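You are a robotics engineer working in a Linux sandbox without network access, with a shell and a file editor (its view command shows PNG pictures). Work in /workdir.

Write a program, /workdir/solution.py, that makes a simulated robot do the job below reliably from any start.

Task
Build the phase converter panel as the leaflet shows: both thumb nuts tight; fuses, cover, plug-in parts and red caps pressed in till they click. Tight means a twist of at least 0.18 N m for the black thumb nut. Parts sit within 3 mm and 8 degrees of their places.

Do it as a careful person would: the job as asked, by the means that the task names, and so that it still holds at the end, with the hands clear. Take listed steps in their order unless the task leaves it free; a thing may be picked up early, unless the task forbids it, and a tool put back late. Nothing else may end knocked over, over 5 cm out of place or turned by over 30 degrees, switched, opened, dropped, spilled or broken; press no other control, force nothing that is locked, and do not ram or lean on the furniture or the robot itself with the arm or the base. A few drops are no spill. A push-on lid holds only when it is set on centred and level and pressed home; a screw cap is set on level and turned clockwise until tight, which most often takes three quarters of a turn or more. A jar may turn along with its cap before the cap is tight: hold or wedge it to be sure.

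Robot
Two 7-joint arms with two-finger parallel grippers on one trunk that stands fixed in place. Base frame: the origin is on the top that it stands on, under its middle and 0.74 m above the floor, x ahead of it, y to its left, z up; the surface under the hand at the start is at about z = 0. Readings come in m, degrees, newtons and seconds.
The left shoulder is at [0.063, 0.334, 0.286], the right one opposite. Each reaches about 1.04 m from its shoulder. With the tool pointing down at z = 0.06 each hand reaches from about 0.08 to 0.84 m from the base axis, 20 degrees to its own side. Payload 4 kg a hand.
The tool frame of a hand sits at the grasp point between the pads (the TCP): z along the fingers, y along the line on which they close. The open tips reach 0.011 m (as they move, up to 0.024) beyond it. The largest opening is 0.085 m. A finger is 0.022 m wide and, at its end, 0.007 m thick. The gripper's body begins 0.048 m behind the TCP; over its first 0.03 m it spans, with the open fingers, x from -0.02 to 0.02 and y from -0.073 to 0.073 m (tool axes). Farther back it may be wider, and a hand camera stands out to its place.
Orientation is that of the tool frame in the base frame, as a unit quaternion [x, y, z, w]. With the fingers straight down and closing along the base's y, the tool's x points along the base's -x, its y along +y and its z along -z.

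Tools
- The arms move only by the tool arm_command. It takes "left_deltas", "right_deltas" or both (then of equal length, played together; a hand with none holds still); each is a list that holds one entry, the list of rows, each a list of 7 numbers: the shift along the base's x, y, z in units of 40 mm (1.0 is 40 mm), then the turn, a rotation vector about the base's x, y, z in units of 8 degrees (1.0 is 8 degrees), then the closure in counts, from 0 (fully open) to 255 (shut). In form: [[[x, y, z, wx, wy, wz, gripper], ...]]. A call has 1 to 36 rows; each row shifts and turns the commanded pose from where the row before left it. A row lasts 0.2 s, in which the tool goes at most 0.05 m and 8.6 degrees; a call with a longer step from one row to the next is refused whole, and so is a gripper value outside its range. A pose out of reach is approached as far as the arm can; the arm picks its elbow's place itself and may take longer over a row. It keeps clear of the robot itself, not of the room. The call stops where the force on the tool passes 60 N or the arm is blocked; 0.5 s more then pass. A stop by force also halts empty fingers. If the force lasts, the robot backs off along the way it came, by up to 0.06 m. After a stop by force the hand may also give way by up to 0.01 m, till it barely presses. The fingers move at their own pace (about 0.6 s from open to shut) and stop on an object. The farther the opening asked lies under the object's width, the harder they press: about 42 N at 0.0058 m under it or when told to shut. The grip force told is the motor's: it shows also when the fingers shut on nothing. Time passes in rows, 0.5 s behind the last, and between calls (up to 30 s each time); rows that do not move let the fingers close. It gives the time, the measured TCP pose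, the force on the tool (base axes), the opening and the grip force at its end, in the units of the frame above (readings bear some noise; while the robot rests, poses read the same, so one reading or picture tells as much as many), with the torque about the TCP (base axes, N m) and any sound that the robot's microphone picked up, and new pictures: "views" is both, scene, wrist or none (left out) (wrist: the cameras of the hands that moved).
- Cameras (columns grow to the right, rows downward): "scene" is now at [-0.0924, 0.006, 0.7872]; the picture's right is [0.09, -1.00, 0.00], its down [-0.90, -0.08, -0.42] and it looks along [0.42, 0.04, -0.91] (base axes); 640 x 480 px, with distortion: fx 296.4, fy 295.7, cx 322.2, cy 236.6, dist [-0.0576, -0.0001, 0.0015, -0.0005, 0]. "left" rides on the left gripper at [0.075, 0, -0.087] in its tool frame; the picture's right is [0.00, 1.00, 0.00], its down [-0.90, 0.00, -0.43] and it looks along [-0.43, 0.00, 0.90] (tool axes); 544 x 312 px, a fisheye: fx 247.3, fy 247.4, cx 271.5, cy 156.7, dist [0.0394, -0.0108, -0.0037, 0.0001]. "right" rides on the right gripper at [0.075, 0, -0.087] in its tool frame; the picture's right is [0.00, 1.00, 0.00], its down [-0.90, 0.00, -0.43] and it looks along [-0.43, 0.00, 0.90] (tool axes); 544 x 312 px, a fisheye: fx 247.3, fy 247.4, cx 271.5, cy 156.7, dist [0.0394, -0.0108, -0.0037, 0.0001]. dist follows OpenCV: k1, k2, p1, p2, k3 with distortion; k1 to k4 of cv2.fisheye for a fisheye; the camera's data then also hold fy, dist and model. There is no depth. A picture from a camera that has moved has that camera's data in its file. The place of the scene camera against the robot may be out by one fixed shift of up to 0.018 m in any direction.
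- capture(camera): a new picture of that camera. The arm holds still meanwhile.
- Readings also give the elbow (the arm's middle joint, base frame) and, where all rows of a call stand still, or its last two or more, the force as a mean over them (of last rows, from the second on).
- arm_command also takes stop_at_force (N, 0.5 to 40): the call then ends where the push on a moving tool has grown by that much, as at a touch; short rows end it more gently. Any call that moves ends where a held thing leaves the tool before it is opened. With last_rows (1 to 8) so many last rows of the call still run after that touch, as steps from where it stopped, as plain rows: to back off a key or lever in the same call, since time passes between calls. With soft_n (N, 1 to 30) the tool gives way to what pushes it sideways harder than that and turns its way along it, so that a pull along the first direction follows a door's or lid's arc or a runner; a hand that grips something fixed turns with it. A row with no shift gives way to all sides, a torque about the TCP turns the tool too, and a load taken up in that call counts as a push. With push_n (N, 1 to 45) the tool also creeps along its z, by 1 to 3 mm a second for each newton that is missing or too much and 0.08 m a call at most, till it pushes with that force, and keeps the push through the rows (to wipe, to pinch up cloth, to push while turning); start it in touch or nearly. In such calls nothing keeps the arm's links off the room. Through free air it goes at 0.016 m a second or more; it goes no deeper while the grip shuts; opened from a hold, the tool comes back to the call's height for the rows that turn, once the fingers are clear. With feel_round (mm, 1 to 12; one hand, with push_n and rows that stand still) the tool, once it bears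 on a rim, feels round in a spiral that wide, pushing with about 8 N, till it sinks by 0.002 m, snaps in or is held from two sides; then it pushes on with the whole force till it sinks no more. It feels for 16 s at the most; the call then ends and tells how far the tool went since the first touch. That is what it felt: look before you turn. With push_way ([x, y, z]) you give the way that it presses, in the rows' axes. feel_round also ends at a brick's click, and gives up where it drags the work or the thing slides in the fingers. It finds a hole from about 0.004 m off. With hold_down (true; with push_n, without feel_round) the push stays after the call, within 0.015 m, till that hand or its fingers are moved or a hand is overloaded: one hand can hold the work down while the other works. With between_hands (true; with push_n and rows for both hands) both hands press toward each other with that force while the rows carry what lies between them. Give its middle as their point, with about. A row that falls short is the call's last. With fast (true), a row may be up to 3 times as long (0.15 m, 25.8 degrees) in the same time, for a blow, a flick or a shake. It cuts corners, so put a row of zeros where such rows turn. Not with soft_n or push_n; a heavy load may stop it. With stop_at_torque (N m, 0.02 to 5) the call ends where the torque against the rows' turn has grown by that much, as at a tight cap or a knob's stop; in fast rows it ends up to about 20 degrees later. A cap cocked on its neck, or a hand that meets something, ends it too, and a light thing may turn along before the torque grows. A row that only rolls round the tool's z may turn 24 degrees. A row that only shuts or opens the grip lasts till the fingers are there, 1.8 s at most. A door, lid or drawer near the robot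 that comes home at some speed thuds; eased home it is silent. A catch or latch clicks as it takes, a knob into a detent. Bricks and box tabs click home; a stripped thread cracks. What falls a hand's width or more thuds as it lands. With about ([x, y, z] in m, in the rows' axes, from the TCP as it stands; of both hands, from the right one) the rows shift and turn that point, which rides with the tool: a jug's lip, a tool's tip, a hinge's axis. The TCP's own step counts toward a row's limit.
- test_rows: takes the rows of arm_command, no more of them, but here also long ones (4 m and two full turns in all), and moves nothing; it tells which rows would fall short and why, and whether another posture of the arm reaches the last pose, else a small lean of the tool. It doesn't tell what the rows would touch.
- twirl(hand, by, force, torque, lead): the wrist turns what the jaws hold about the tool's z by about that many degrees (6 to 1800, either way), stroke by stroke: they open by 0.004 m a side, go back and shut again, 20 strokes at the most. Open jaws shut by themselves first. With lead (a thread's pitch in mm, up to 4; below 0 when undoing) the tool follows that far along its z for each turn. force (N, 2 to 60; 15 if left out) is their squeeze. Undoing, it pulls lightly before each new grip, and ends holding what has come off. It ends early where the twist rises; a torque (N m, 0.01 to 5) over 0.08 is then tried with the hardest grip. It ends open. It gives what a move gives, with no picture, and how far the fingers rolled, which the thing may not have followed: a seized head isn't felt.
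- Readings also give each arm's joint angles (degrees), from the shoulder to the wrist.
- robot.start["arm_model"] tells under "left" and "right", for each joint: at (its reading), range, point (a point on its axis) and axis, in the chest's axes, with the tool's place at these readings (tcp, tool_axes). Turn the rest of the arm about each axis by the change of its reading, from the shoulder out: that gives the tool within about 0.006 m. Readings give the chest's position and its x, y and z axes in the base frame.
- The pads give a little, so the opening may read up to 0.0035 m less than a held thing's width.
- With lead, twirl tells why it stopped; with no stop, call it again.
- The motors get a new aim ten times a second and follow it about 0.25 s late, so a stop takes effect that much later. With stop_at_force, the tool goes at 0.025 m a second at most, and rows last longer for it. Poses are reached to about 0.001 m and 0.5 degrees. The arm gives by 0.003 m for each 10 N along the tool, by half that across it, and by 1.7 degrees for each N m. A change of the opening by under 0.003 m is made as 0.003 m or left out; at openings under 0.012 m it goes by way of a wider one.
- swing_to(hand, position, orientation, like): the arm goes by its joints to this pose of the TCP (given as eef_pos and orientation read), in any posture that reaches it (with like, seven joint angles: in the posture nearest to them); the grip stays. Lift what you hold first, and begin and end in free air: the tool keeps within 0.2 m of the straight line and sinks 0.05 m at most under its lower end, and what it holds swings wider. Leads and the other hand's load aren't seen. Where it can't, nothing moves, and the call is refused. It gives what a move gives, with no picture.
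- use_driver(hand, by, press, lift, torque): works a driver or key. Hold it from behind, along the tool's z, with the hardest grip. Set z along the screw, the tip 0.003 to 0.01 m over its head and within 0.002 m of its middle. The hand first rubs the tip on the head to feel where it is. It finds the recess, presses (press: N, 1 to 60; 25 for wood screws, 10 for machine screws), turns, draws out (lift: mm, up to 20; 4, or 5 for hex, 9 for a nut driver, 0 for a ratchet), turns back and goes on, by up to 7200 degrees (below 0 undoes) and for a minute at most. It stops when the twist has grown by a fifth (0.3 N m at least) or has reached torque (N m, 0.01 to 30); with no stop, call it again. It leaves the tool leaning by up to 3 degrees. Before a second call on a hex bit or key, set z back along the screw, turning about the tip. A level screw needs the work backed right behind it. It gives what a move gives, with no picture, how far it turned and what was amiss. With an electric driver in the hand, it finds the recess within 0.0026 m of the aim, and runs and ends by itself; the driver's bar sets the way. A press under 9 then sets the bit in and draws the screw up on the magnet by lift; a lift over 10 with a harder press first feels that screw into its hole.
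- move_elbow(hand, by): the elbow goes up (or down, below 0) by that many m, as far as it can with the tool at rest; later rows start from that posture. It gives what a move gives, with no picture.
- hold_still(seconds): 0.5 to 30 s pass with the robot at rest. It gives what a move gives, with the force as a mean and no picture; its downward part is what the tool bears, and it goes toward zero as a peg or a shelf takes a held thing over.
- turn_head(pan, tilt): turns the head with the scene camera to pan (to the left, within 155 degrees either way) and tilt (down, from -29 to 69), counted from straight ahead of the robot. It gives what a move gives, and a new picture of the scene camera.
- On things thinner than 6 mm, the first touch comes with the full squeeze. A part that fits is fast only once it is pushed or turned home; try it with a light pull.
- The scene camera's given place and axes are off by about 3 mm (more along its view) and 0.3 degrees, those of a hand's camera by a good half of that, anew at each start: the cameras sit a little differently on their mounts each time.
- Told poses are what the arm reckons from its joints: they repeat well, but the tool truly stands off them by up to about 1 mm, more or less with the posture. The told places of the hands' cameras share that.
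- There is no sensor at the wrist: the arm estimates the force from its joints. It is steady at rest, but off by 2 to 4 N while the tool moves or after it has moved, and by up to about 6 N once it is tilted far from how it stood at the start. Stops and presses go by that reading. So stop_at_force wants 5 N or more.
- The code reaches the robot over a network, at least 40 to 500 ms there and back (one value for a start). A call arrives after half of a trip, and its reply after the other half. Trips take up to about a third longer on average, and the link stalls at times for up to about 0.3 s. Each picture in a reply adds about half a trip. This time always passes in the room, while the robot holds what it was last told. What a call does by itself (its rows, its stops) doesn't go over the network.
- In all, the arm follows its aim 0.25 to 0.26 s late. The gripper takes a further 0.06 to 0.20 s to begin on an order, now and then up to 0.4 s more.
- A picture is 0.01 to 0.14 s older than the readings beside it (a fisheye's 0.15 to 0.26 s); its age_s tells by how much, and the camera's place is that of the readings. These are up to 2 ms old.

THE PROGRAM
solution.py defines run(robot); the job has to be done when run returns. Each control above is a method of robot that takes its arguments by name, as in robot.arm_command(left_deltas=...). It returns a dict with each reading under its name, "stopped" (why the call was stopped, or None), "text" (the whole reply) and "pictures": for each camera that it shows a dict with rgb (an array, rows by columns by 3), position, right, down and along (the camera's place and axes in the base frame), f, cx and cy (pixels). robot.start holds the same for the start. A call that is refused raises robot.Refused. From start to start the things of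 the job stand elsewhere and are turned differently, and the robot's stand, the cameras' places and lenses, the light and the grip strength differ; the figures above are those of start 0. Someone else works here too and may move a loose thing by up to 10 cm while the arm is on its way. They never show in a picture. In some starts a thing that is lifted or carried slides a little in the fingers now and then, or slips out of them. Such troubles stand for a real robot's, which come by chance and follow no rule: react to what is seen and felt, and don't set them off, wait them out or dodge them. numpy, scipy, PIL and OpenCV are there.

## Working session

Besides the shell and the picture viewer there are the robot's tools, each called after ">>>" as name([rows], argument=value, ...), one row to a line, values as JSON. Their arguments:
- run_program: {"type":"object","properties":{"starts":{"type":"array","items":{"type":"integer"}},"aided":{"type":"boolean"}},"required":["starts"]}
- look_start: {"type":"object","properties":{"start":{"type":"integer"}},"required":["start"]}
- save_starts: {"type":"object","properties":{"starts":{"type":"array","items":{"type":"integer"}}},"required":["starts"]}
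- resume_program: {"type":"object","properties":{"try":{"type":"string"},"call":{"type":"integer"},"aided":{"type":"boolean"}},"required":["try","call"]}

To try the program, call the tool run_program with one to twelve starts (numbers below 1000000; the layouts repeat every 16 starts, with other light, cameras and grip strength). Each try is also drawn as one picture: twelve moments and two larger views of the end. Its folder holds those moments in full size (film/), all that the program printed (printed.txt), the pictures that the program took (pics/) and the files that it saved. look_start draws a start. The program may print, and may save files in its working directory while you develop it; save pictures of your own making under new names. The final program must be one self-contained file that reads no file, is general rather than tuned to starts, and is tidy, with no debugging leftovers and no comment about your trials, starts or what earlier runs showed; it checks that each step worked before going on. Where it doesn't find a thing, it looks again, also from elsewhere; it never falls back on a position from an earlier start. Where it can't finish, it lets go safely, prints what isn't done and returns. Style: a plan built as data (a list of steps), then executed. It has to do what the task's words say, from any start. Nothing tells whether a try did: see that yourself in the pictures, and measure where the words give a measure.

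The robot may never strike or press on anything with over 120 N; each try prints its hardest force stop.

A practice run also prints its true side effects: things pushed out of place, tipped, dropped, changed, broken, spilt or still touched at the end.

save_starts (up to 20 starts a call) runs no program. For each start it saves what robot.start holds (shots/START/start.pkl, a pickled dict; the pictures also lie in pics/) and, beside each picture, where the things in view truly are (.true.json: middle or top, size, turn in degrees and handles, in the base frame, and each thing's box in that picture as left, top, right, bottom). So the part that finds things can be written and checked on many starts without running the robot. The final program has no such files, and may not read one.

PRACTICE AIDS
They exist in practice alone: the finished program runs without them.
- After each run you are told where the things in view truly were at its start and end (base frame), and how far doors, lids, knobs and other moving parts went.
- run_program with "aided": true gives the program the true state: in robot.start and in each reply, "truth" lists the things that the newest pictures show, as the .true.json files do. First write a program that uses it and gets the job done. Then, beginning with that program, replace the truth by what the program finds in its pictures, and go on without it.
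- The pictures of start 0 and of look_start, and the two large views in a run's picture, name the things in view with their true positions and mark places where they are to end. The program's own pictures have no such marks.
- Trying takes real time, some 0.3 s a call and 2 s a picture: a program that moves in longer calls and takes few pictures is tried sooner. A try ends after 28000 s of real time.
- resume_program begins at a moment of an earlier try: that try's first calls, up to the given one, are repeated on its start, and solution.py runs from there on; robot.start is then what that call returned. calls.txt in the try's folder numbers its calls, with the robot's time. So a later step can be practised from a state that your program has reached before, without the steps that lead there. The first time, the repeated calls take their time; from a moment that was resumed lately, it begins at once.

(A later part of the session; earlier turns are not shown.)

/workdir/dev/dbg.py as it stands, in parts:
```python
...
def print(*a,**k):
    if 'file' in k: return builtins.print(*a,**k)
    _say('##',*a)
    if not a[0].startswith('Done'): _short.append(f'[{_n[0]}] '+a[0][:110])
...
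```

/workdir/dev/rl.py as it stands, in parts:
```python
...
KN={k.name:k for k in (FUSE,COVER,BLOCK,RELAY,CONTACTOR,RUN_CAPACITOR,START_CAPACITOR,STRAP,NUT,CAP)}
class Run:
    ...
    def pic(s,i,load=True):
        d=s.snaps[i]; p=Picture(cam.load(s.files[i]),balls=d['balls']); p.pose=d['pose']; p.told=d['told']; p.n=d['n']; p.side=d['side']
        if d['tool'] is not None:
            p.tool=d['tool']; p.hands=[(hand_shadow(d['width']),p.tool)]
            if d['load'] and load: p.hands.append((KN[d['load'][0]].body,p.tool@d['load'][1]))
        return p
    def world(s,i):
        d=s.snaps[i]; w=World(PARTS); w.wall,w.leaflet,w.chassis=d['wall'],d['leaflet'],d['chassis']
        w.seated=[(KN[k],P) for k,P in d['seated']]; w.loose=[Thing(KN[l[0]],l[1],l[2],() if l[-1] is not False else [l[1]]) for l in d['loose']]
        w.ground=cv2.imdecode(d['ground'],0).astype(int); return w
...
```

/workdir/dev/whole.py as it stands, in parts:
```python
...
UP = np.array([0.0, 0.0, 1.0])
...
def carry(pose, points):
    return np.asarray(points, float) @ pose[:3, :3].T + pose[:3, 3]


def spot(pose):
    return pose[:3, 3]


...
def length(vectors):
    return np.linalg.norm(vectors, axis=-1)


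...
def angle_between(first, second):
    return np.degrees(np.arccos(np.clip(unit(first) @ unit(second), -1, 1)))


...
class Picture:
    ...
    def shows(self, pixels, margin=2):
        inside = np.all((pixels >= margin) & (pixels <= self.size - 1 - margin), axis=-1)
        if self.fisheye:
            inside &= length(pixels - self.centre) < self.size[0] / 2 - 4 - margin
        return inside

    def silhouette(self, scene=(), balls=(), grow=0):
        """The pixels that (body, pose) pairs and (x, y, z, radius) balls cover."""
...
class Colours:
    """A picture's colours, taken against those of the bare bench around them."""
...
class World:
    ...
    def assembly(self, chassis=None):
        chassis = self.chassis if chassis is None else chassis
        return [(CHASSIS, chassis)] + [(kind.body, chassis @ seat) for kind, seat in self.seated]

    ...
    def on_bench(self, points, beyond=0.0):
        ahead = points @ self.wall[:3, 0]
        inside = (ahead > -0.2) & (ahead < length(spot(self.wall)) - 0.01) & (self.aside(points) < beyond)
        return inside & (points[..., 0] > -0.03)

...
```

```bash
cd /workdir; cat src/m_builder.py src/n_plan.py
```

```text
# ---------------------------------------------------------------------------------------------
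# Taking the parts and setting them in
# ---------------------------------------------------------------------------------------------

MOST_ROUNDS, MOST_SETBACKS = 70, 12
MOST_PUSH = 46  # newtons
TIGHT = 0.3  # newton metres


@dataclass
class Step:
    words: str
    kind: Kind
    seat: np.ndarray  # the part's pose on the chassis
    mouth: float  # a part that comes to rest higher than this over its seat has missed the opening
    fasten: callable


class Builder(Scout):
    def carry_out(self, step):
        setbacks, self.blocked, self.visited = 0, [], []
        for _ in range(MOST_ROUNDS):
            try:
                self.recover()
                if self.advance(step):
                    return
            except Setback as setback:
                print(f"Trying again: {setback}.")
                if isinstance(setback, Slip):
                    self.world.lose(setback.thing, setback.place)
                    self.fallen.append(setback.place)
                setbacks += 1
                if setbacks == MOST_SETBACKS:
                    raise Unfinished(str(setback)) from setback
        raise Unfinished(f"no way was found with the {step.kind.name}")

    def recover(self):
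        """Gets the hands up and empty, and looks where something fell."""
        for hand in self.hands.values():
            hand.rise()
            if hand.load:
                self.put_down(hand)
        while self.fallen:
            self.look_around(self.fallen.pop())

    def advance(self, step):
        """Makes the next look or move that a step needs; tells whether the step is done."""
        things = self.find(step.kind)
        for thing in things:
            if thing.doubts or thing.misses or not thing.sure:
                self.inspect(thing)
                return False
            move = self.next_move(thing, self.world.chassis @ step.seat)
            if move:
                break
            if not thing.pictures:
                self.inspect(thing)
                return False
        else:
            thing, move = self.clearing_move(things[0])
        hand = self.hands[move.take.side]
        if not self.is_poised(thing, move.take):
            self.note_visit(move.take)
            self.go_to(move.take)
            hand.open_to(FULL_OPENING)
            self.examine(hand, thing)
            return False
        self.take(hand, thing, move)
        if move.seats:
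            self.install(hand, step, inverse(self.world.chassis) @ move.place)
        else:
            self.put_down(hand, move.place)
        return move.seats

    def note_visit(self, stance):
        """A stance that is come to time and again without taking the part is given up."""
        visit = stance.side, stance.way[-1]
        if sum(side == visit[0] and close_to(tool, visit[1], 0.015, 12) for side, tool in self.visited) >= 3:
            self.blocked.append(visit)
        self.visited.append(visit)

    def is_near(self, stance):
        hand = self.hands[stance.side]
        return close_to(hand.pose, stance.way[0], 0.04, 20) and np.abs(hand.posture - stance.posture).max() < 40

    def is_poised(self, thing, stance):
        return self.poised == (stance.side, thing) and self.is_near(stance)

    def next_move(self, thing, seat):
        """The first move that brings a part to its seat or, with no seat, out of the way."""
        def surcharge(side, tool, at_hand):
            if not at_hand:
                return np.inf if self.is_blocked(side, tool) else 0
            turning = length(turn_between(self.hands[side].pose, tool))
            return self.is_parked(side) + (3 * (turning > 12) if self.poised == (side, thing) else 3) + turning / 400

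        staging = staging_places(self.world, thing, thing.kind.ups)
        for lowest_clutter in (0.0, 0.03):
            spaces = {side: self.space(side, thing, lowest_clutter) for side in SIDES}
            move = Router(spaces, thing, staging, seat, surcharge).first_move()
            if move:
                return move
        return None

    def clearing_move(self, thing):
        """A neighbour that may be in the way of a part, and the move that takes it away."""
        near = cKDTree(carry(thing.pose, thing.kind.points))
        gaps = {other: near.query(carry(other.pose, other.kind.points))[0].min()
                for other in self.world.loose if other is not thing}
        for other in sorted(gaps, key=gaps.get):
            move = gaps[other] < 0.06 and self.next_move(other, None)
            if move:
                return other, move
        self.blocked.clear()
        thing.pictures.clear()
        raise Setback(f"no hand can get at the {thing.kind.name}")

    def go_down(self, hand, way, force):
        """Follows a way down till something is touched; tells whether that happened."""
        if not hand.reaches(way):
            self.blocked.append((hand.side, way[-1]))
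            raise Setback(f"the {hand.side} arm cannot follow the way down")
        hand.move(way[0])
        hand.gate, self.poised = way[0], None
        return bool(hand.move(*way[1:], stop_at_force=force))

    def take(self, hand, thing, move):
        width, tool = move.hold.width, move.take.way[-1]
        hand.open_to(width + SPARE)
        if self.go_down(hand, move.take.way, 10) and length(spot(hand.pose) - spot(tool)) > 2.5 * MM:
            self.blocked.append((hand.side, tool))
            thing.blur = 0.01
            raise Setback(f"the fingers met something on their way to the {thing.kind.name}")
        held = shift(z=spot(inverse(hand.pose) @ tool)[2]) @ move.held
        hand.open_to(0)
        if abs(hand.width - width + MM) > 3.5 * MM:
            hand.open_to(width + SPARE)
            thing.misses, thing.blur = thing.misses + 1, 0.01
            raise Setback(f"the fingers did not close on the {thing.kind.name} as they should")
        self.world.loose.remove(thing)
        hand.load = Load(thing, width, held)
        if thing.kind.foot_at(thing.pose) > 0.02 and hand.move(shift(z=0.015) @ hand.aim, stop_at_force=9):
            self.world.loose.append(hand.let_go().thing)
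            raise Setback(f"the {thing.kind.name} is caught on the chassis")
        hand.rise()

    def look_past_load(self, hand):
        """Sees how the load sits in the fingers; gives the picture with the load marked as in the way."""
        picture, load = hand.look(), hand.load
        load.held = self.world.in_hand(load.thing.kind, load.held, picture)
        picture.hands.append((load.thing.kind.body, picture.tool @ load.held))
        return picture

    def put_down(self, hand, place=None):
        """Sets the load down on the bare bench: in the given pose if that can be done."""
        load, looked = hand.load, False
        for _ in range(6):
            place, stance = self.place_for(hand, place)
            if looked and self.is_near(stance):
                break
            self.go_to(stance)
            self.world.see(self.look_past_load(hand))
            looked = True
        else:
            raise Setback(f"there is no place for the {load.thing.kind.name}")
        self.go_down(hand, [*stance.way[:-1], shift(z=-1.5 * MM) @ stance.way[-1]], 7)
        thing = hand.let_go().thing
        thing.pose, thing.blur, thing.pictures = place, 4 * MM, []
        if thing.doubts:
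            thing.forget_looks()
        self.world.loose.append(thing)
        hand.rise()

    def place_for(self, hand, wish):
        """A pose in which a hand can leave its load, and the stance for that."""
        load, kind = hand.load, hand.load.thing.kind
        places, costs = staging_places(self.world, load.thing, kind.ups)
        choices = [(cost, place @ spin) for place, cost in zip(places, costs) for spin in kind.turns]
        choices = [(cost + lean_of(place @ inverse(load.held)) / 25, place) for cost, place in choices]
        if wish is not None:
            choices.append((-1, wish))
        space = self.space(hand.side)
        for _, place in sorted(choices, key=lambda choice: choice[0]):
            tool = place @ inverse(load.held)
            if lean_of(tool) < MOST_LEAN + 8 and abs(tool[2, 1]) < 0.2 and not self.is_blocked(hand.side, tool):
                stance = stance_at(space, kind, place, tool, load.width, False)
                block = box_around(kind.points) + [[2 * MM], [-2 * MM]]
                if stance and (stance.cost < 3 or place is wish) and space.hand_gap(place, block) > 6 * MM:
                    return place, stance
        raise Setback(f"there is no place for the {kind.name}")

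    def line_up(self, hand, seat):
        """Brings the load over its seat and takes aim by a look from there; gives the way down."""
        load, looked = hand.load, False
        for _ in range(5):
            place = self.world.chassis @ seat
            tool = place @ inverse(load.held)
            stance = stance_at(self.space(hand.side), load.thing.kind, place, tool, load.width, True)
            if lean_of(tool) > 10 or stance is None:
                raise Setback(f"the {load.thing.kind.name} cannot be set in as it is held")
            if looked and close_to(hand.pose, stance.way[0], 0.015, 12):
                return stance.way
            self.go_to(stance)
            picture = self.look_past_load(hand)
            fit = self.world.fit_chassis(picture, (2, 2, 0, 0, 0, 0.7))
            looked = fit is not None
            if looked:
                self.world.chassis = fit.pose
                self.world.see(picture)
            else:
                self.overlook()
        raise Setback("the chassis does not show where it should be")

    def enter(self, hand, step, seat):
        """Lowers the load into the mouth of its seat; gives the tool's pose once it is home."""
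        way = self.line_up(hand, seat)
        hand.note_rest()
        tool = way[-1]
        self.go_down(hand, [way[0], shift(z=0.03) @ tool, shift(z=-4 * MM) @ tool], 8)
        if hand.height_over(tool) > step.mouth and not hand.clicked:
            hand.feel_in(12)
        return tool

    def install(self, hand, step, seat):
        """Sets the load in and makes it fast; it is let go only once it is in its seat."""
        thing, fast = hand.load.thing, False
        for _ in range(3):
            tool = self.enter(hand, step, seat)
            thing.pose, thing.blur, thing.pictures = self.world.chassis @ seat, 5 * MM, []
            if hand.height_over(tool) < step.mouth + 4 * MM:
                fast = step.fasten(hand, tool, thing)
            hand.rise()
            if not hand.load:
                break
        else:
            thing.forget_looks()
            raise Setback(f"the {step.kind.name} does not go into its place")
        if not (fast and self.sees_seated(hand, step.kind, seat)):
            self.world.loose.append(thing)
            raise Setback(f"the {step.kind.name} is not fast in its place")

    def sees_seated(self, hand, kind, seat):
        """Looks whether a part is in its seat, if need be from a second place, and notes that."""
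        for again in (False, True):
            if again:
                hand = self.view(carry(self.world.chassis @ seat, kind.middle), margin=kind.radius + 0.02)
            picture = hand.look()
            if self.world.shows_seated(kind, seat, picture):
                self.world.seated.append((kind, seat))
                self.world.see(picture)
                return True
        return False

    def withdraw(self):
        """Leaves nothing in the hands, and takes them clear of the work."""
        for _ in range(3):
            with suppress(Setback):
                self.fallen.clear()
                self.recover()
                for side in SIDES:
                    self.park(side)
                return


def push(hand, lowest):
    """Pushes down in short steps till a click is heard, but no lower than some height."""
    while not hand.clicked and hand.push < MOST_PUSH and hand.pose[2, 3] > lowest:
        if hand.move(shift(z=-2.5 * MM) @ hand.aim) or hand.aim[2, 3] < lowest - 0.03:
            break


def press_till_click(hand, tool, thing):
    """Presses the load home; should it slide in the fingers, their tips press on its top."""
    push(hand, tool[2, 3] - 2.5 * MM)
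    if not hand.clicked and hand.height_over(tool) > 2 * MM:
        hand.feel_in(MOST_PUSH - 6)
    if not hand.clicked and hand.height_over(tool) > 3 * MM:
        return False
    hand.let_go()
    if not hand.clicked:
        top = carry(thing.pose, thing.kind.points)[:, 2].max() + tip_reach(0)
        tool = shift(*thing.middle[:2], top) @ hand_down(bearing(-tool[:3, 0]))
        hand.move(shift(z=0.03) @ hand.aim, shift(z=0.022) @ tool)
        hand.open_to(0)
        hand.move(shift(z=-3 * MM) @ tool, stop_at_force=8)
        push(hand, top - 3 * MM)
    return hand.clicked or hand.push > MOST_PUSH and hand.height_over(tool) < 1.5 * MM


def leave_standing(hand, tool, _thing):
    if hand.height_over(tool) > 5 * MM:
        return False
    hand.let_go()
    return True


def screw_tight(hand, tool, _thing):
    """Runs the nut down its stud till it has twice stood the full twist.

    After each few turns the open hand goes back to the stud's axis.
    """
    hand.move(shift(z=-1.5 * MM) @ hand.aim)
    stops = 0
    for _ in range(8):
        stops = stops + 1 if hand.twirl(720, TIGHT) else 0
        if stops == 2 or hand.width < 0.02:
            break
        hand.move(shift(*spot(tool) + 1.5 * MM * Z) @ hand_down(bearing(-hand.pose[:3, 0])))
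    hand.gate = shift(z=0.045) @ hand.aim
    return stops == 2


# ---------------------------------------------------------------------------------------------
# The job, in the leaflet's order.  Seats are given in mm on the chassis.
# ---------------------------------------------------------------------------------------------

def seat_at(x, y, z):
    return shift(x * MM, y * MM, z * MM)


LYING = turn(z=90) @ turn(y=-90)

PLAN = [
    Step("press in the first fuse", FUSE, seat_at(12, -40, 50) @ LYING, 9 * MM, press_till_click),
    Step("press in the second fuse", FUSE, seat_at(44, -40, 50) @ LYING, 9 * MM, press_till_click),
    Step("press in the third fuse", FUSE, seat_at(76, -40, 50) @ LYING, 9 * MM, press_till_click),
    Step("press on the fuse cover", COVER, seat_at(44, -40, 30), 5 * MM, press_till_click),
    Step("plug in the terminal block", BLOCK, seat_at(125, -40, 33), 7 * MM, press_till_click),
    Step("plug in the relay", RELAY, seat_at(-48, -40, 33), 7 * MM, press_till_click),
    Step("plug in the contactor", CONTACTOR, seat_at(-112, -40, 33), 7 * MM, press_till_click),
    Step("stand the first run capacitor in its ring", RUN_CAPACITOR, seat_at(-52, 46, 30), 5 * MM, leave_standing),
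    Step("stand the start capacitor in its ring", START_CAPACITOR, seat_at(0, 46, 30), 5 * MM, leave_standing),
    Step("stand the second run capacitor in its ring", RUN_CAPACITOR, seat_at(52, 46, 30), 5 * MM, leave_standing),
    Step("lay the strap over the capacitors", STRAP, seat_at(0, 46, 96), 5 * MM, leave_standing),
    Step("screw the first thumb nut tight", NUT, seat_at(-104, 46, 104), 9 * MM, screw_tight),
    Step("screw the second thumb nut tight", NUT, seat_at(104, 46, 104), 9 * MM, screw_tight),
    Step("press on the first red cap", CAP, seat_at(-52, 46, 105.5), 7 * MM, press_till_click),
    Step("press on the second red cap", CAP, seat_at(0, 46, 105.5), 7 * MM, press_till_click),
    Step("press on the third red cap", CAP, seat_at(52, 46, 105.5), 7 * MM, press_till_click),
]


def run(robot):
    builder, left = Builder(robot, [step.kind for step in PLAN]), list(PLAN)
    try:
        builder.start()
        while left:
            builder.carry_out(left[0])
            print(f"Done: {left.pop(0).words}.")
    except Unfinished as reason:
        print(f"Stopped, because {reason}. Not done: {'; '.join(step.words for step in left)}.")
    builder.withdraw()
```

```bash
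cd /workdir; cat dev/dbg.py dev/rl.py dev/ed.py; cat dev/res.py; ls runs; ls runs/020_start17 | head; nproc
```

```text
# ---- development wrapper ----
import pickle, time as _time, traceback, builtins
_KN={k.name:k for k in (FUSE,COVER,BLOCK,RELAY,CONTACTOR,RUN_CAPACITOR,START_CAPACITOR,STRAP,NUT,CAP)}
_B=[None]; _snaps=[]; _log=open('log.txt','w'); _n=[0]; _fits=[]; _t0=_time.time()
def _r(v,k=1): return str(np.round(v,k).tolist()).replace('.0,',',').replace('.0]',']').replace(' ','')
def _say(*a):
    print(f'[{_n[0]}|{_B[0].rig.readings["time"]:.0f}]' if _B[0] else '',*a,file=_log,flush=True)
def _wrap(owner,name,after=None,before=None):
    f=owner[name] if isinstance(owner,dict) else getattr(owner,name)
    def g(*a,**k):
        m=before(*a,**k) if before else None
        r=f(*a,**k)
        if after: after(r,m,*a,**k)
        return r
    if isinstance(owner,dict): owner[name]=g
    else: setattr(owner,name,g)
def _pd(a,b): return f'd{_r((spot(b)-spot(a))/MM)} r{_r(turn_between(a,b))}'
def _ps(k,P): return f'{k.name[:9]} {_r(carry(P,k.middle)/MM,0)} up{k.up_at(P).astype(int).tolist()} z{bearing(P[:3,2]):.0f}'
def _called(r,m,s,name,**k):
    _n[0]+=1
    if r.get('stopped') or r.get('heard') or 'fall short' in r['text']: _say('   !',name,str(r.get('stopped'))[:110].replace('the force on the tool changed by as much as was asked; the commanded pose now l','TOUCH'),r.get('heard'),r['text'][r['text'].find('would fall short'):][:200] if 'would fall short' in r['text'] else '')
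_wrap(Rig,'call',_called)
_call0=Rig.call
def _call1(s,name,**k):
    try: return _call0(s,name,**k)
    except Refusal as e: _say('   REFUSED',name,e,_r(k.get('like',[]),0),_r(k.get('position',[]),3)); raise
Rig.call=_call1
_wrap(Space,'path',lambda r,m,*a:(r is None or len(r)>1) and _say('   path',r and [_r(q,0) for q in r],'%.1fs'%(_time.time()-m)),lambda *a:_time.time())
def _snap(p,m,h,*a):
    w=_B[0].world; ld=getattr(h,'load',None)
    _snaps.append(dict(n=_n[0],side=getattr(h,'side','scene'),pose=p.pose,told=p.told,tool=getattr(p,'tool',None),width=getattr(h,'width',None),balls=p.balls,load=ld and (ld.thing.kind.name,ld.held),wall=w.wall,leaflet=w.leaflet,chassis=w.chassis,seated=[(k.name,s) for k,s in w.seated],loose=[(t.kind.name,t.pose,t.blur,t.sure) for t in w.loose],ground=cv2.imencode('.png',w.ground.astype(np.uint8))[1],truth=_B[0].rig.readings.get('truth'),postures={s:x.posture for s,x in _B[0].hands.items()}))
_wrap(Hand,'look',_snap); _wrap(Scout,'look_from_head',_snap)
_wrap(globals(),'fit_pose',lambda r,m,*a,**k:_fits.append(r))
_wrap(globals(),'fit_mounts',lambda r,m,S,P:_say('mounts',len(S),[(_r(spot(M)/MM),_r(turn_between(np.eye(4),M),2)) for M in r[0].values()],_r(spot(r[1])/MM),round(bearing(r[1][:3,0]),2),round(r[2],2)))
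_wrap(World,'fit_chassis',lambda r,m,w,p,play:_say('  chassis',f'{r.score:.2f}/{r.weight:.0f}' if r else [round(f.score,2) for f in _fits[-5:]],_pd(w.chassis,r.pose) if r and w.chassis is not None else ''))
def _seen(r,m,w,p):
    ch=['-'+_ps(t.kind,t.pose) for t in m if t not in w.loose]+[('+' if t.sure else '?')+_ps(t.kind,t.pose) for t in w.loose if t not in m]+['~'+_ps(t.kind,t.pose) for t in w.loose if t in m and length(t.middle-m[t])>.008]
    if ch: _say('  see',' | '.join(ch))
_wrap(World,'see',_seen,lambda w,p:{t:t.middle for t in w.loose})
def _near(k,x):
    T=[t for t in _B[0].rig.readings.get('truth') or [] if length(np.array(t['centre'])-x)<.04]
    return [(t['name'][:12],_r((np.array(t['centre'])-x)/MM,0),t['tilt']) for t in T]
_wrap(World,'measure',lambda r,m,w,t,p,*a:_say('  measure',r,_ps(t.kind,t.pose),'moved',_r((t.middle-m[0])/MM),'best %.2f/%.0f of %d'%(*max(((f.score,f.weight) for f in _fits[m[1]:]),key=lambda s:s[1]*(s[0]-.4),default=(0,0)),len(_fits)-m[1]),'doubts',len(t.doubts),_near(t.kind,t.middle)),lambda w,t,p,*a:(t.middle,len(_fits)))
_wrap(World,'in_hand',lambda r,m,w,k,held,p:_say('  in hand %.2f %.2f/%.0f'%(_fits[-2].score,_fits[-1].score,_fits[-1].weight),_pd(held@shift(*k.middle),r@shift(*k.middle))))
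_wrap(World,'shows_seated',lambda r,m,w,k,seat,p:_say('  seated',r,'%.2f/%.0f'%(_fits[-1].score,_fits[-1].weight),_pd(w.chassis@seat,_fits[-1].pose),'chassis %.2f/%.0f'%(_fits[-2].score,_fits[-2].weight),_pd(m,w.chassis)),lambda w,*a:w.chassis)
_wrap(Scout,'travel',None,lambda s,st:_say(' travel',st.side,_r(spot(st.way[0])/MM,0),'lean',round(lean_of(st.way[0])),'q',_r(st.posture,0),'cost',round(st.cost,1)))
_wrap(Builder,'next_move',lambda r,m,s,t,seat:_say(' plan',t.kind.name[:9],r and (r.take.side,round(lean_of(r.take.way[-1])),_r(r.take.cost),'seat' if r.seats else _ps(t.kind,r.place)),'%.1fs'%(_time.time()-m)),lambda *a:_time.time())
_wrap(Builder,'go_down',lambda r,m,s,h,way,f:_say('  down',r,_pd(way[-1],h.pose),'F',_r(h.push)))
_wrap(Builder,'take',lambda r,m,s,h,t,mv:_say('  took',round(h.width/MM,1),round(mv.hold.width/MM,1)))
_wrap(Hand,'feel_in',lambda r,m,h,f:_say('  FEEL',_pd(m,h.pose),h.push),lambda h,f:h.pose)
_wrap(Hand,'twirl',lambda r,m,h,*a:_say('  twirl',r,_pd(m,h.pose),h.rig.readings.get('fingers rolled'),_r(h.posture,0),'z %.1f w %.1f'%(h.pose[2,3]/MM,h.width/MM)),lambda h,*a:h.pose)
_tr=[]
_wrap(Hand,'move',lambda r,m,h,*a,**k:_tr.append((h.pose[2,3],h.push)))
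_wrap(globals(),'push',lambda r,m,h,lowest:_say('  push',h.clicked,' '.join('%.1f:%.0f'%((z-lowest)/MM-2.5,f) for z,f in _tr[m-1:])),lambda *a:len(_tr))
_wrap(Scout,'look_around',None,lambda s,p:_say(' search',_r(p/MM,0)))
_wrap(Builder,'carry_out',None,lambda s,st:_say('==',st.words,'%.0fs'%(_time.time()-_t0)))
_init=Scout.__init__
def _i(s,*a): _init(s,*a); _B[0]=s
Scout.__init__=_i
_short=[]
def print(*a,**k):
    if 'file' in k: return builtins.print(*a,**k)
    _say('##',*a)
    if not a[0].startswith('Done'): _short.append(f'[{_n[0]}] '+a[0][:110])
_run=run
def run(robot):
    try: _run(robot)
    except Exception: _say(traceback.format_exc()); _short.append(traceback.format_exc()[-600:])
    pickle.dump(_snaps,open('snaps.pkl','wb'))
    builtins.print(f'seated {len(_B[0].world.seated)}, {len(_snaps)} pictures, {_time.time()-_t0:.0f}s real, cpu {_time.process_time():.0f}s',*_short,sep='\n')
"""replay helpers: pictures of a run with their snapshots"""
from lib import *
KN={k.name:k for k in (FUSE,COVER,BLOCK,RELAY,CONTACTOR,RUN_CAPACITOR,START_CAPACITOR,STRAP,NUT,CAP)}
class Run:
    def __init__(s,n,st='*'):
        s.dir=sorted(glob.glob(f'/workdir/runs/{int(n):03d}_start{st}'))[0]; s.start=int(s.dir.split('start')[-1])
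        s.snaps=pickle.load(open(s.dir+'/snaps.pkl','rb'))
        s.files=sorted([f for f in glob.glob(s.dir+'/pics/*.png') if not os.path.basename(f).startswith('000_')],key=lambda f:int(os.path.basename(f).split('_')[0]))
        assert len(s.files)==len(s.snaps),(len(s.files),len(s.snaps))
    def at(s,n): return min(range(len(s.snaps)),key=lambda i:abs(s.snaps[i]['n']-n))
    def pic(s,i,load=True):
        d=s.snaps[i]; p=Picture(cam.load(s.files[i]),balls=d['balls']); p.pose=d['pose']; p.told=d['told']; p.n=d['n']; p.side=d['side']
        if d['tool'] is not None:
            p.tool=d['tool']; p.hands=[(hand_shadow(d['width']),p.tool)]
            if d['load'] and load: p.hands.append((KN[d['load'][0]].body,p.tool@d['load'][1]))
        return p
    def world(s,i):
        d=s.snaps[i]; w=World(PARTS); w.wall,w.leaflet,w.chassis=d['wall'],d['leaflet'],d['chassis']
        w.seated=[(KN[k],P) for k,P in d['seated']]; w.loose=[Thing(KN[l[0]],l[1],l[2],() if l[-1] is not False else [l[1]]) for l in d['loose']]
        w.ground=cv2.imdecode(d['ground'],0).astype(int); return w
def raw(p,k=1,flip=True):
    im=cv2.resize(p.rgb,None,fx=k,fy=k,interpolation=cv2.INTER_CUBIC).clip(0,255).astype(np.uint8)
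    return np.ascontiguousarray(im[::-1,::-1]) if p.fisheye and flip else im
def label(im,t):
    cv2.putText(im,str(t),(4,14),0,0.5,(255,255,0),1,cv2.LINE_AA); return im
def crop(p,c,half=70,k=3):
    u,v=p.project(np.array(c,float)); M=np.array([[k,0,k*(half-u)],[0,k,k*(half-v)]],float)
    im=cv2.warpAffine(p.rgb,M,(int(2*half*k),)*2,flags=cv2.INTER_CUBIC).clip(0,255).astype(np.uint8)
    return np.ascontiguousarray(im[::-1,::-1]) if p.fisheye else im
def _f(f): return '/workdir/src/'+(f if f.endswith('.py') else f+'.py')
def sub(f,a,b):
    f=_f(f); s=open(f).read(); assert s.count(a)==1,(f,a,s.count(a)); open(f,'w').write(s.replace(a,b))
def between(f,a,b,new):
    f=_f(f); s=open(f).read(); assert s.count(a)==1,(f,a,s.count(a)); i=s.index(a); j=s.index(b,i) if b else len(s); open(f,'w').write(s[:i]+new+s[j:])


# ---- resume harness ----
def _restore(s):
    snaps=pickle.load(open(f'/workdir/runs/{_FROM}/snaps.pkl','rb')); past=[d for d in snaps if d['n']<=_CALL]; d=past[-1]; w=s.world
    _n[0]=_CALL; w.wall,w.leaflet,w.chassis=d['wall'],d['leaflet'],d['chassis']
    later=[e for e in snaps if e['n']>_CALL]; e=later[0] if later else d
    w.seated=[(_KN[k],P) for k,P in e['seated']]; w.loose=[Thing(_KN[l[0]],l[1],l[2],() if l[3] else [l[1]]) for l in e['loose']]
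    w.ground=cv2.imdecode(e['ground'],0).astype(int); s.choose_parks()
    for d in past:
        if d['side']=='scene': s.head_error=d['pose']@inverse(d['told'])
        else: s.hands[d['side']].mount=inverse(d['told'])@d['pose']
    for h in s.hands.values(): h.closure=SHUT*(1-h.width/FULL_OPENING)
Scout.start=_restore
_parts=[s.kind for s in PLAN]; _winit=World.__init__
World.__init__=lambda s,parts:_winit(s,_parts)
del PLAN[:_DONE]
002_start3
003_start3
004_start3
005_start3
006_start3
007_start13
008_start0
009_start8
010_start8
011_start8
012_start8
013_start11
014_start11
015_start1
016_start3
017_start19
017_start2
017_start8
018_start8
019_start2
020_start17
020_start22
020_start26
020_start28
calls.txt
film
film.png
log.txt
pics
printed.txt
snaps.pkl
solution.py
2
```

```bash
cd /workdir; cat dev/lib.py; grep -h "in_hand" runs/020*/log.txt | cut -c1-200 | awk 'NR<=400' | sort -t'[' -k1,1 | head -5; grep -c "" runs/020*/log.txt
```

```text
import glob, os, sys, json, pickle
os.environ['OMP_NUM_THREADS']=os.environ['OPENBLAS_NUM_THREADS']='1'
_src=''.join(open(f).read() for f in sorted(glob.glob('/workdir/src/*.py')))
if not os.path.exists('/workdir/dev/whole.py') or open('/workdir/dev/whole.py').read()!=_src:
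    open('/workdir/dev/whole.tmp%d'%os.getpid(),'w').write(_src); os.replace('/workdir/dev/whole.tmp%d'%os.getpid(),'/workdir/dev/whole.py')
sys.dont_write_bytecode=True
from whole import *
import cam, mont
from mont import grid, save
NOM=np.eye(4); NOM[:3,:3]=Rotation.from_matrix(np.array([[0,1,0],[-0.902,0,-0.4317],[-0.4317,0,0.902]]).T).as_matrix(); NOM[:3,3]=[0.0745,0,-0.0875]
def pic(f,w=0.085):
    p=Picture(cam.load(f)); p.name=f
    if p.fisheye:
        p.tool=p.told@inverse(NOM); p.hands=[(hand_shadow(w),p.tool)]
    return p
def draw(p,body,pose,others=(),half=None,k=3,centre=None,reach=2,flip=True):
    e=Edges(p,body,pose,others)
    if half is None: M=np.array([[k,0,(k-1)/2],[0,k,(k-1)/2]],float); size=tuple(int(v*k) for v in p.size)
    else:
        u,v=p.project(spot(pose) if centre is None else centre); M=np.array([[k,0,k*(half-u)],[0,k,k*(half-v)]],float); size=(int(2*half*k),)*2
    im=cv2.warpAffine(p.rgb,M,size,flags=cv2.INTER_CUBIC).clip(0,255); im=(255*(im/255)**0.75).astype(np.uint8)
    if len(e.points):
        e.search(pose,reach); px=e.lay(pose)[0]; m=e.misses(pose)[0]
        for q,w,r in zip(px,e.weight,m):
            c=(0,255,0) if w>0.1 and abs(r)<0.7 else (255,255,0) if w>0.1 and abs(r)<1.5 else (255,0,255)
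            cv2.circle(im,tuple(np.round((M@[*q,1])*8).astype(int)),9,c,-1,cv2.LINE_AA,3)
    return np.ascontiguousarray(im[::-1,::-1]) if p.fisheye and flip else im
def logged(f):
    out=[]
    for d,tool,cp,w,tag in pickle.load(open(f,'rb')):
        p=Picture(d); p.tool=tool; p.told=p.pose=cp; p.hands=[(hand_shadow(w),tool)]; p.tag=tag; p.width=w; out.append(p)
    return out
def flat(p,pose,w,h,res=0.15):
    """the plane z=0 of a pose, x right, y up"""
    u,v=np.meshgrid(np.arange(-w/2,w/2,res),np.arange(h/2,-h/2,-res)); X=carry(pose,np.stack([u,v,0*u],-1)*MM); m=p.project(X).astype(np.float32)
    im=cv2.remap(p.rgb,m[...,0],m[...,1],cv2.INTER_CUBIC).clip(0,255); im=(255*(im/255)**0.7).astype(np.uint8)
    for x in range(-int(w//10)*5,int(w/2)+1,5):
        for y in range(-int(h//10)*5,int(h/2)+1,5): cv2.circle(im,(int((x+w/2)/res),int((h/2-y)/res)),2 if x%10==0 and y%10==0 else 1,(255,0,255) if x or y else (0,255,255),-1)
    return im

KINDOF={'run capacitor':RUN_CAPACITOR,'start capacitor':START_CAPACITOR,'brown clamp strap':STRAP,'red terminal cap':CAP,'black thumb nut':NUT,'white contactor':CONTACTOR,'blue start relay':RELAY,'green terminal block':BLOCK,'cartridge fuse':FUSE}
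def truth(s):
    T={}
    for f in glob.glob(f'/workdir/shots/{s%16}/pics/*.true.json'):
        for t in json.load(open(f))['things']: T[(t['name'],tuple(t['centre']))]=t
    return list(T.values())
def true_chassis(s):
    t=[t for t in truth(s) if 'chassis' in t['name']][0]; return shift(*t['centre'][:2])@turn(z=t['yaw'])
PARTS=[s.kind for s in PLAN]
runs/020_start17/log.txt:150
runs/020_start22/log.txt:391
runs/020_start26/log.txt:665
runs/020_start28/log.txt:66
```

```bash
cd /workdir; for r in 020_start22 020_start26 020_start17 020_start28; do echo "--- $r"; grep "in hand\|== \|## T\| took" runs/$r/log.txt | grep -v "d\[-\?0[.0-9]*,-\?0[.0-9]*,-\?0[.0-9]*\] r\[-\?0[.0-9]*,-\?0[.0-9]*,-\?0[.0-9]*\]" | grep "in hand\|## T" | cut -c1-120 | head -24; done; echo; sed -n 30,66p runs/020_start28/log.txt | cut -c1-200
```

```text
--- 020_start22
[153|417] ## Trying again: the fingers did not close on the green terminal block as they should.
[201|529] ## Trying again: the blue relay slipped out of the fingers.
[225|594]   in hand 0.47 0.79/99 d[-0.4,0.4,2.4] r[0.2,4.4,0.4]
[294|751]   in hand 0.89 0.89/116 d[-1.1,0.7,-0.3] r[0.5,-0.1,0.1]
--- 020_start26
[156|395]   in hand 0.66 0.68/164 d[0.1,0.2,3.5] r[-0,0.1,-0.1]
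[212|519]   in hand 0.89 0.89/99 d[-1.2,1.3,0.1] r[0.6,-0.5,0.5]
[308|710] ## Trying again: the white contactor slipped out of the fingers.
[378|879]   in hand 0.88 0.88/108 d[0.2,0.6,1.9] r[-0.2,-1.4,0.1]
[420|946] ## Trying again: the start capacitor slipped out of the fingers.
--- 020_start17
[122|333] ## Trying again: the fingers did not close on the fuse cover as they should.
[196|516]   in hand 0.63 0.93/111 d[-0.6,0.2,2.5] r[0,5,0.1]
[201|529]   in hand 0.73 0.88/103 d[2.5,0,-5.9] r[0.1,-0.5,-0]
[201|529] ## Trying again: there is no place for the green terminal block.
[201|529] ## Trying again: there is no place for the green terminal block.
[201|529] ## Trying again: there is no place for the green terminal block.
[201|529] ## Trying again: there is no place for the green terminal block.
[201|529] ## Trying again: there is no place for the green terminal block.
[201|529] ## Trying again: there is no place for the green terminal block.
[201|529] ## Trying again: there is no place for the green terminal block.
[201|529] ## Trying again: there is no place for the green terminal block.
[201|529] ## Trying again: there is no place for the green terminal block.
[201|529] ## Trying again: there is no place for the green terminal block.
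[201|529] ## Trying again: there is no place for the green terminal block.
[201|529] ## Trying again: there is no place for the green terminal block.
--- 020_start28
[35|136]   in hand 0.56 0.75/27 d[-0.6,0.3,-1.1] r[0,-1.7,0.3]
[54|180] ## Trying again: the fingers met something on their way to the fuse.
[67|210]   in hand 0.53 0.82/24 d[2.2,0.3,-2.6] r[0.1,3.6,0.3]
[67|210] ## Trying again: there is no place for the fuse.
[67|210] ## Trying again: there is no place for the fuse.
[67|210] ## Trying again: there is no place for the fuse.
[67|210] ## Trying again: there is no place for the fuse.
[67|210] ## Trying again: there is no place for the fuse.
[67|210] ## Trying again: there is no place for the fuse.
[67|210] ## Trying again: there is no place for the fuse.
[67|210] ## Trying again: there is no place for the fuse.
[67|210] ## Trying again: there is no place for the fuse.
[67|210] ## Trying again: there is no place for the fuse.
[67|210] ## Trying again: there is no place for the fuse.

[35|136]   chassis 0.81/1064 d[-0.2,-0.1,0] r[0,0,-0]
[38|142]    ! arm_command stopped in row 3 (right hand): TOUCH None 
[38|142]   down True d[0.4,0.3,5.9] r[0.1,-0.2,-0.3] F -5.6
[41|146]    ! arm_command None snap 
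[41|146]   push True 1.9:-6 1.9:-1 1.9:5 0.4:8
[45|151]   seated True 0.84/50 d[0.5,0.1,-0.3] r[0,0.2,-0.1] chassis 0.81/1140 d[-0.1,0.3,0] r[-0,0,0]
[45|151] ## Done: press in the first fuse.
[45|151] == press in the second fuse 102s
[45|151]  plan fuse ('right', 15, '0.8', 'fuse [525,-555,7] up[1, 0, 0] z-0') 0.5s
[45|151]  travel right [306,-392,128] lean 15 q [25,23,-38,126,6,48,137] cost 0.8
[45|151]    path ['[42,10,3,120,1,51,-137]', '[25,23,-38,126,6,48,137]'] 0.1s
[50|171]   measure True fuse [284,-396,7] up[1, 0, 0] z-148 moved [0,0,0] best 0.87/37 of 3 doubts 0 [('cartridge fu', '[1,-0,4]', 10)]
[50|171]  plan fuse ('right', 15, '7.4', 'fuse [345,-585,7] up[1, 0, 0] z-150') 0.4s
[54|180]    ! arm_command stopped in row 4 (right hand): TOUCH None 
[54|180]   down True d[0.3,-0.3,2.6] r[0.2,0.1,-0.2] F 1.4
[54|180] ## Trying again: the fingers met something on their way to the fuse.
[55|182]  plan fuse ('right', 15, '6.6', 'fuse [345,-585,7] up[1, 0, 0] z-150') 0.4s
[55|182]  travel right [304,-383,128] lean 15 q [-2,18,0,127,-11,48,-26] cost 6.6
[58|194]   measure True fuse [280,-399,7] up[1, 0, 0] z32 moved [0.1,0.1,-0] best 0.71/38 of 9 doubts 0 [('cartridge fu', '[4,2,4]', 10)]
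[58|194]  plan fuse ('right', 15, '6.5', 'fuse [345,-585,7] up[1, 0, 0] z30') 0.3s
[62|203]   down False d[-0.9,-0.3,-0.1] r[0.1,0.2,0.1] F 3.1
[64|206]   took 13.7 14.0
[64|206]  travel right [365,-573,128] lean 15 q [-28,29,0,106,-16,53,-48] cost 0.0
[64|206]    path ['[-3,14,1,125,-11,54,-27]', '[-28,29,0,106,-16,53,-48]'] 0.0s
[67|210]   in hand 0.53 0.82/24 d[2.2,0.3,-2.6] r[0.1,3.6,0.3]
[67|210] ## Trying again: there is no place for the fuse.
[67|210] ## Trying again: there is no place for the fuse.
[67|210] ## Trying again: there is no place for the fuse.
[67|210] ## Trying again: there is no place for the fuse.
[67|210] ## Trying again: there is no place for the fuse.
[67|210] ## Trying again: there is no place for the fuse.
[67|210] ## Trying again: there is no place for the fuse.
[67|210] ## Trying again: there is no place for the fuse.
[67|210] ## Trying again: there is no place for the fuse.
[67|210] ## Trying again: there is no place for the fuse.
[67|210] ## Trying again: there is no place for the fuse.
[67|210] ## Stopped, because there is no place for the fuse. Not done: press in the second fuse; press in the third fuse; press on the fuse cover; plug in the terminal block; plug in the relay; plug i
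```

```bash
cd /workdir/dev; cat > cap1.py <<'EOF'
from rl import *
rows=[]
for n,st in ((20,22),(20,26),(17,2),(17,19),(17,8),(20,17),(20,28)):
    R=Run(n,st)
    for i,d in enumerate(R.snaps):
        if not d['truth'] or d['chassis'] is None or i%2: continue
        T=[t for t in d['truth'] if 'capacitor' in t['name']]
        L=[l for l in d['loose'] if 'capacitor' in l[0] and l[3]]
        if not L or not T: continue
        p=None
        for l in L:
            k=KN[l[0]]; mid=carry(l[1],k.middle); t=min(T,key=lambda t:length(np.array(t['centre'])-mid))
            if length(np.array(t['centre'])-mid)>0.008: continue
            if p is None:
                p=R.pic(i); w=R.world(i)
                hid=p.silhouette(p.hands,p.balls,grow=2)|~p.shows(p.pixels)
                C=Colours(p,~hid&w.on_bench(p.ground))
            front=[(KN[o[0]].body,o[1]) for o in d['loose'] if o is not l and o[3]]+w.assembly()
            can=p.silhouette([(k.body[:1],l[1])]); tot=can.sum()
            can&=~p.silhouette([(k.body[1:],l[1])],grow=1)&~hid&~p.silhouette(front)
            if can.sum()<30 or can.sum()<0.4*tot: continue
            sl=angle_between(spot(p.pose)-mid,UP)
            rows.append((t['name'],st,i,d['side'],abs(l[1][2,2])>.5,sl,can.sum(),*np.percentile(C.level[can],[25,50,75])))
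pickle.dump(rows,open('cap1.pkl','wb'))
for name in ('run capacitor','start capacitor'):
  for up in (True,False):
    for lo,hi in ((0,20),(20,40),(40,90)):
        A=np.array([r[7:] for r in rows if r[0]==name and r[4]==up and lo<=r[5]<hi])
        if len(A): print(name,'up' if up else 'lying',lo,len(A),[np.round(np.percentile(A[:,j],[0,10,50,90,100]),2).tolist() for j in range(3)])
EOF
time python cap1.py
```

```text
run capacitor up 0 8 [[-0.4, -0.37, -0.31, -0.23, -0.15], [-0.35, -0.21, 0.07, 0.44, 0.48], [-0.27, 0.11, 0.43, 0.68, 0.74]]
run capacitor up 20 14 [[-0.52, -0.45, -0.34, -0.19, -0.11], [-0.43, -0.32, -0.22, -0.06, 0.09], [-0.2, -0.17, 0.07, 0.53, 0.61]]
run capacitor up 40 63 [[-0.6, -0.45, -0.26, -0.14, -0.08], [-0.56, -0.35, -0.18, -0.1, -0.03], [-0.47, -0.24, -0.12, -0.01, 0.05]]
start capacitor up 0 3 [[-1.0, -0.99, -0.98, -0.97, -0.97], [-0.9, -0.9, -0.88, -0.8, -0.78], [-0.78, -0.77, -0.73, -0.6, -0.57]]
start capacitor up 20 14 [[-1.61, -1.54, -1.39, -1.11, -0.88], [-1.34, -1.31, -1.23, -0.74, -0.42], [-1.16, -0.99, -0.8, -0.39, -0.24]]
start capacitor up 40 19 [[-1.85, -1.73, -1.56, -1.4, -1.34], [-1.71, -1.53, -1.35, -0.75, -0.6], [-1.43, -1.22, -0.61, -0.33, -0.21]]
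real	0m10.306s
user	0m9.920s
sys	0m0.271s
```

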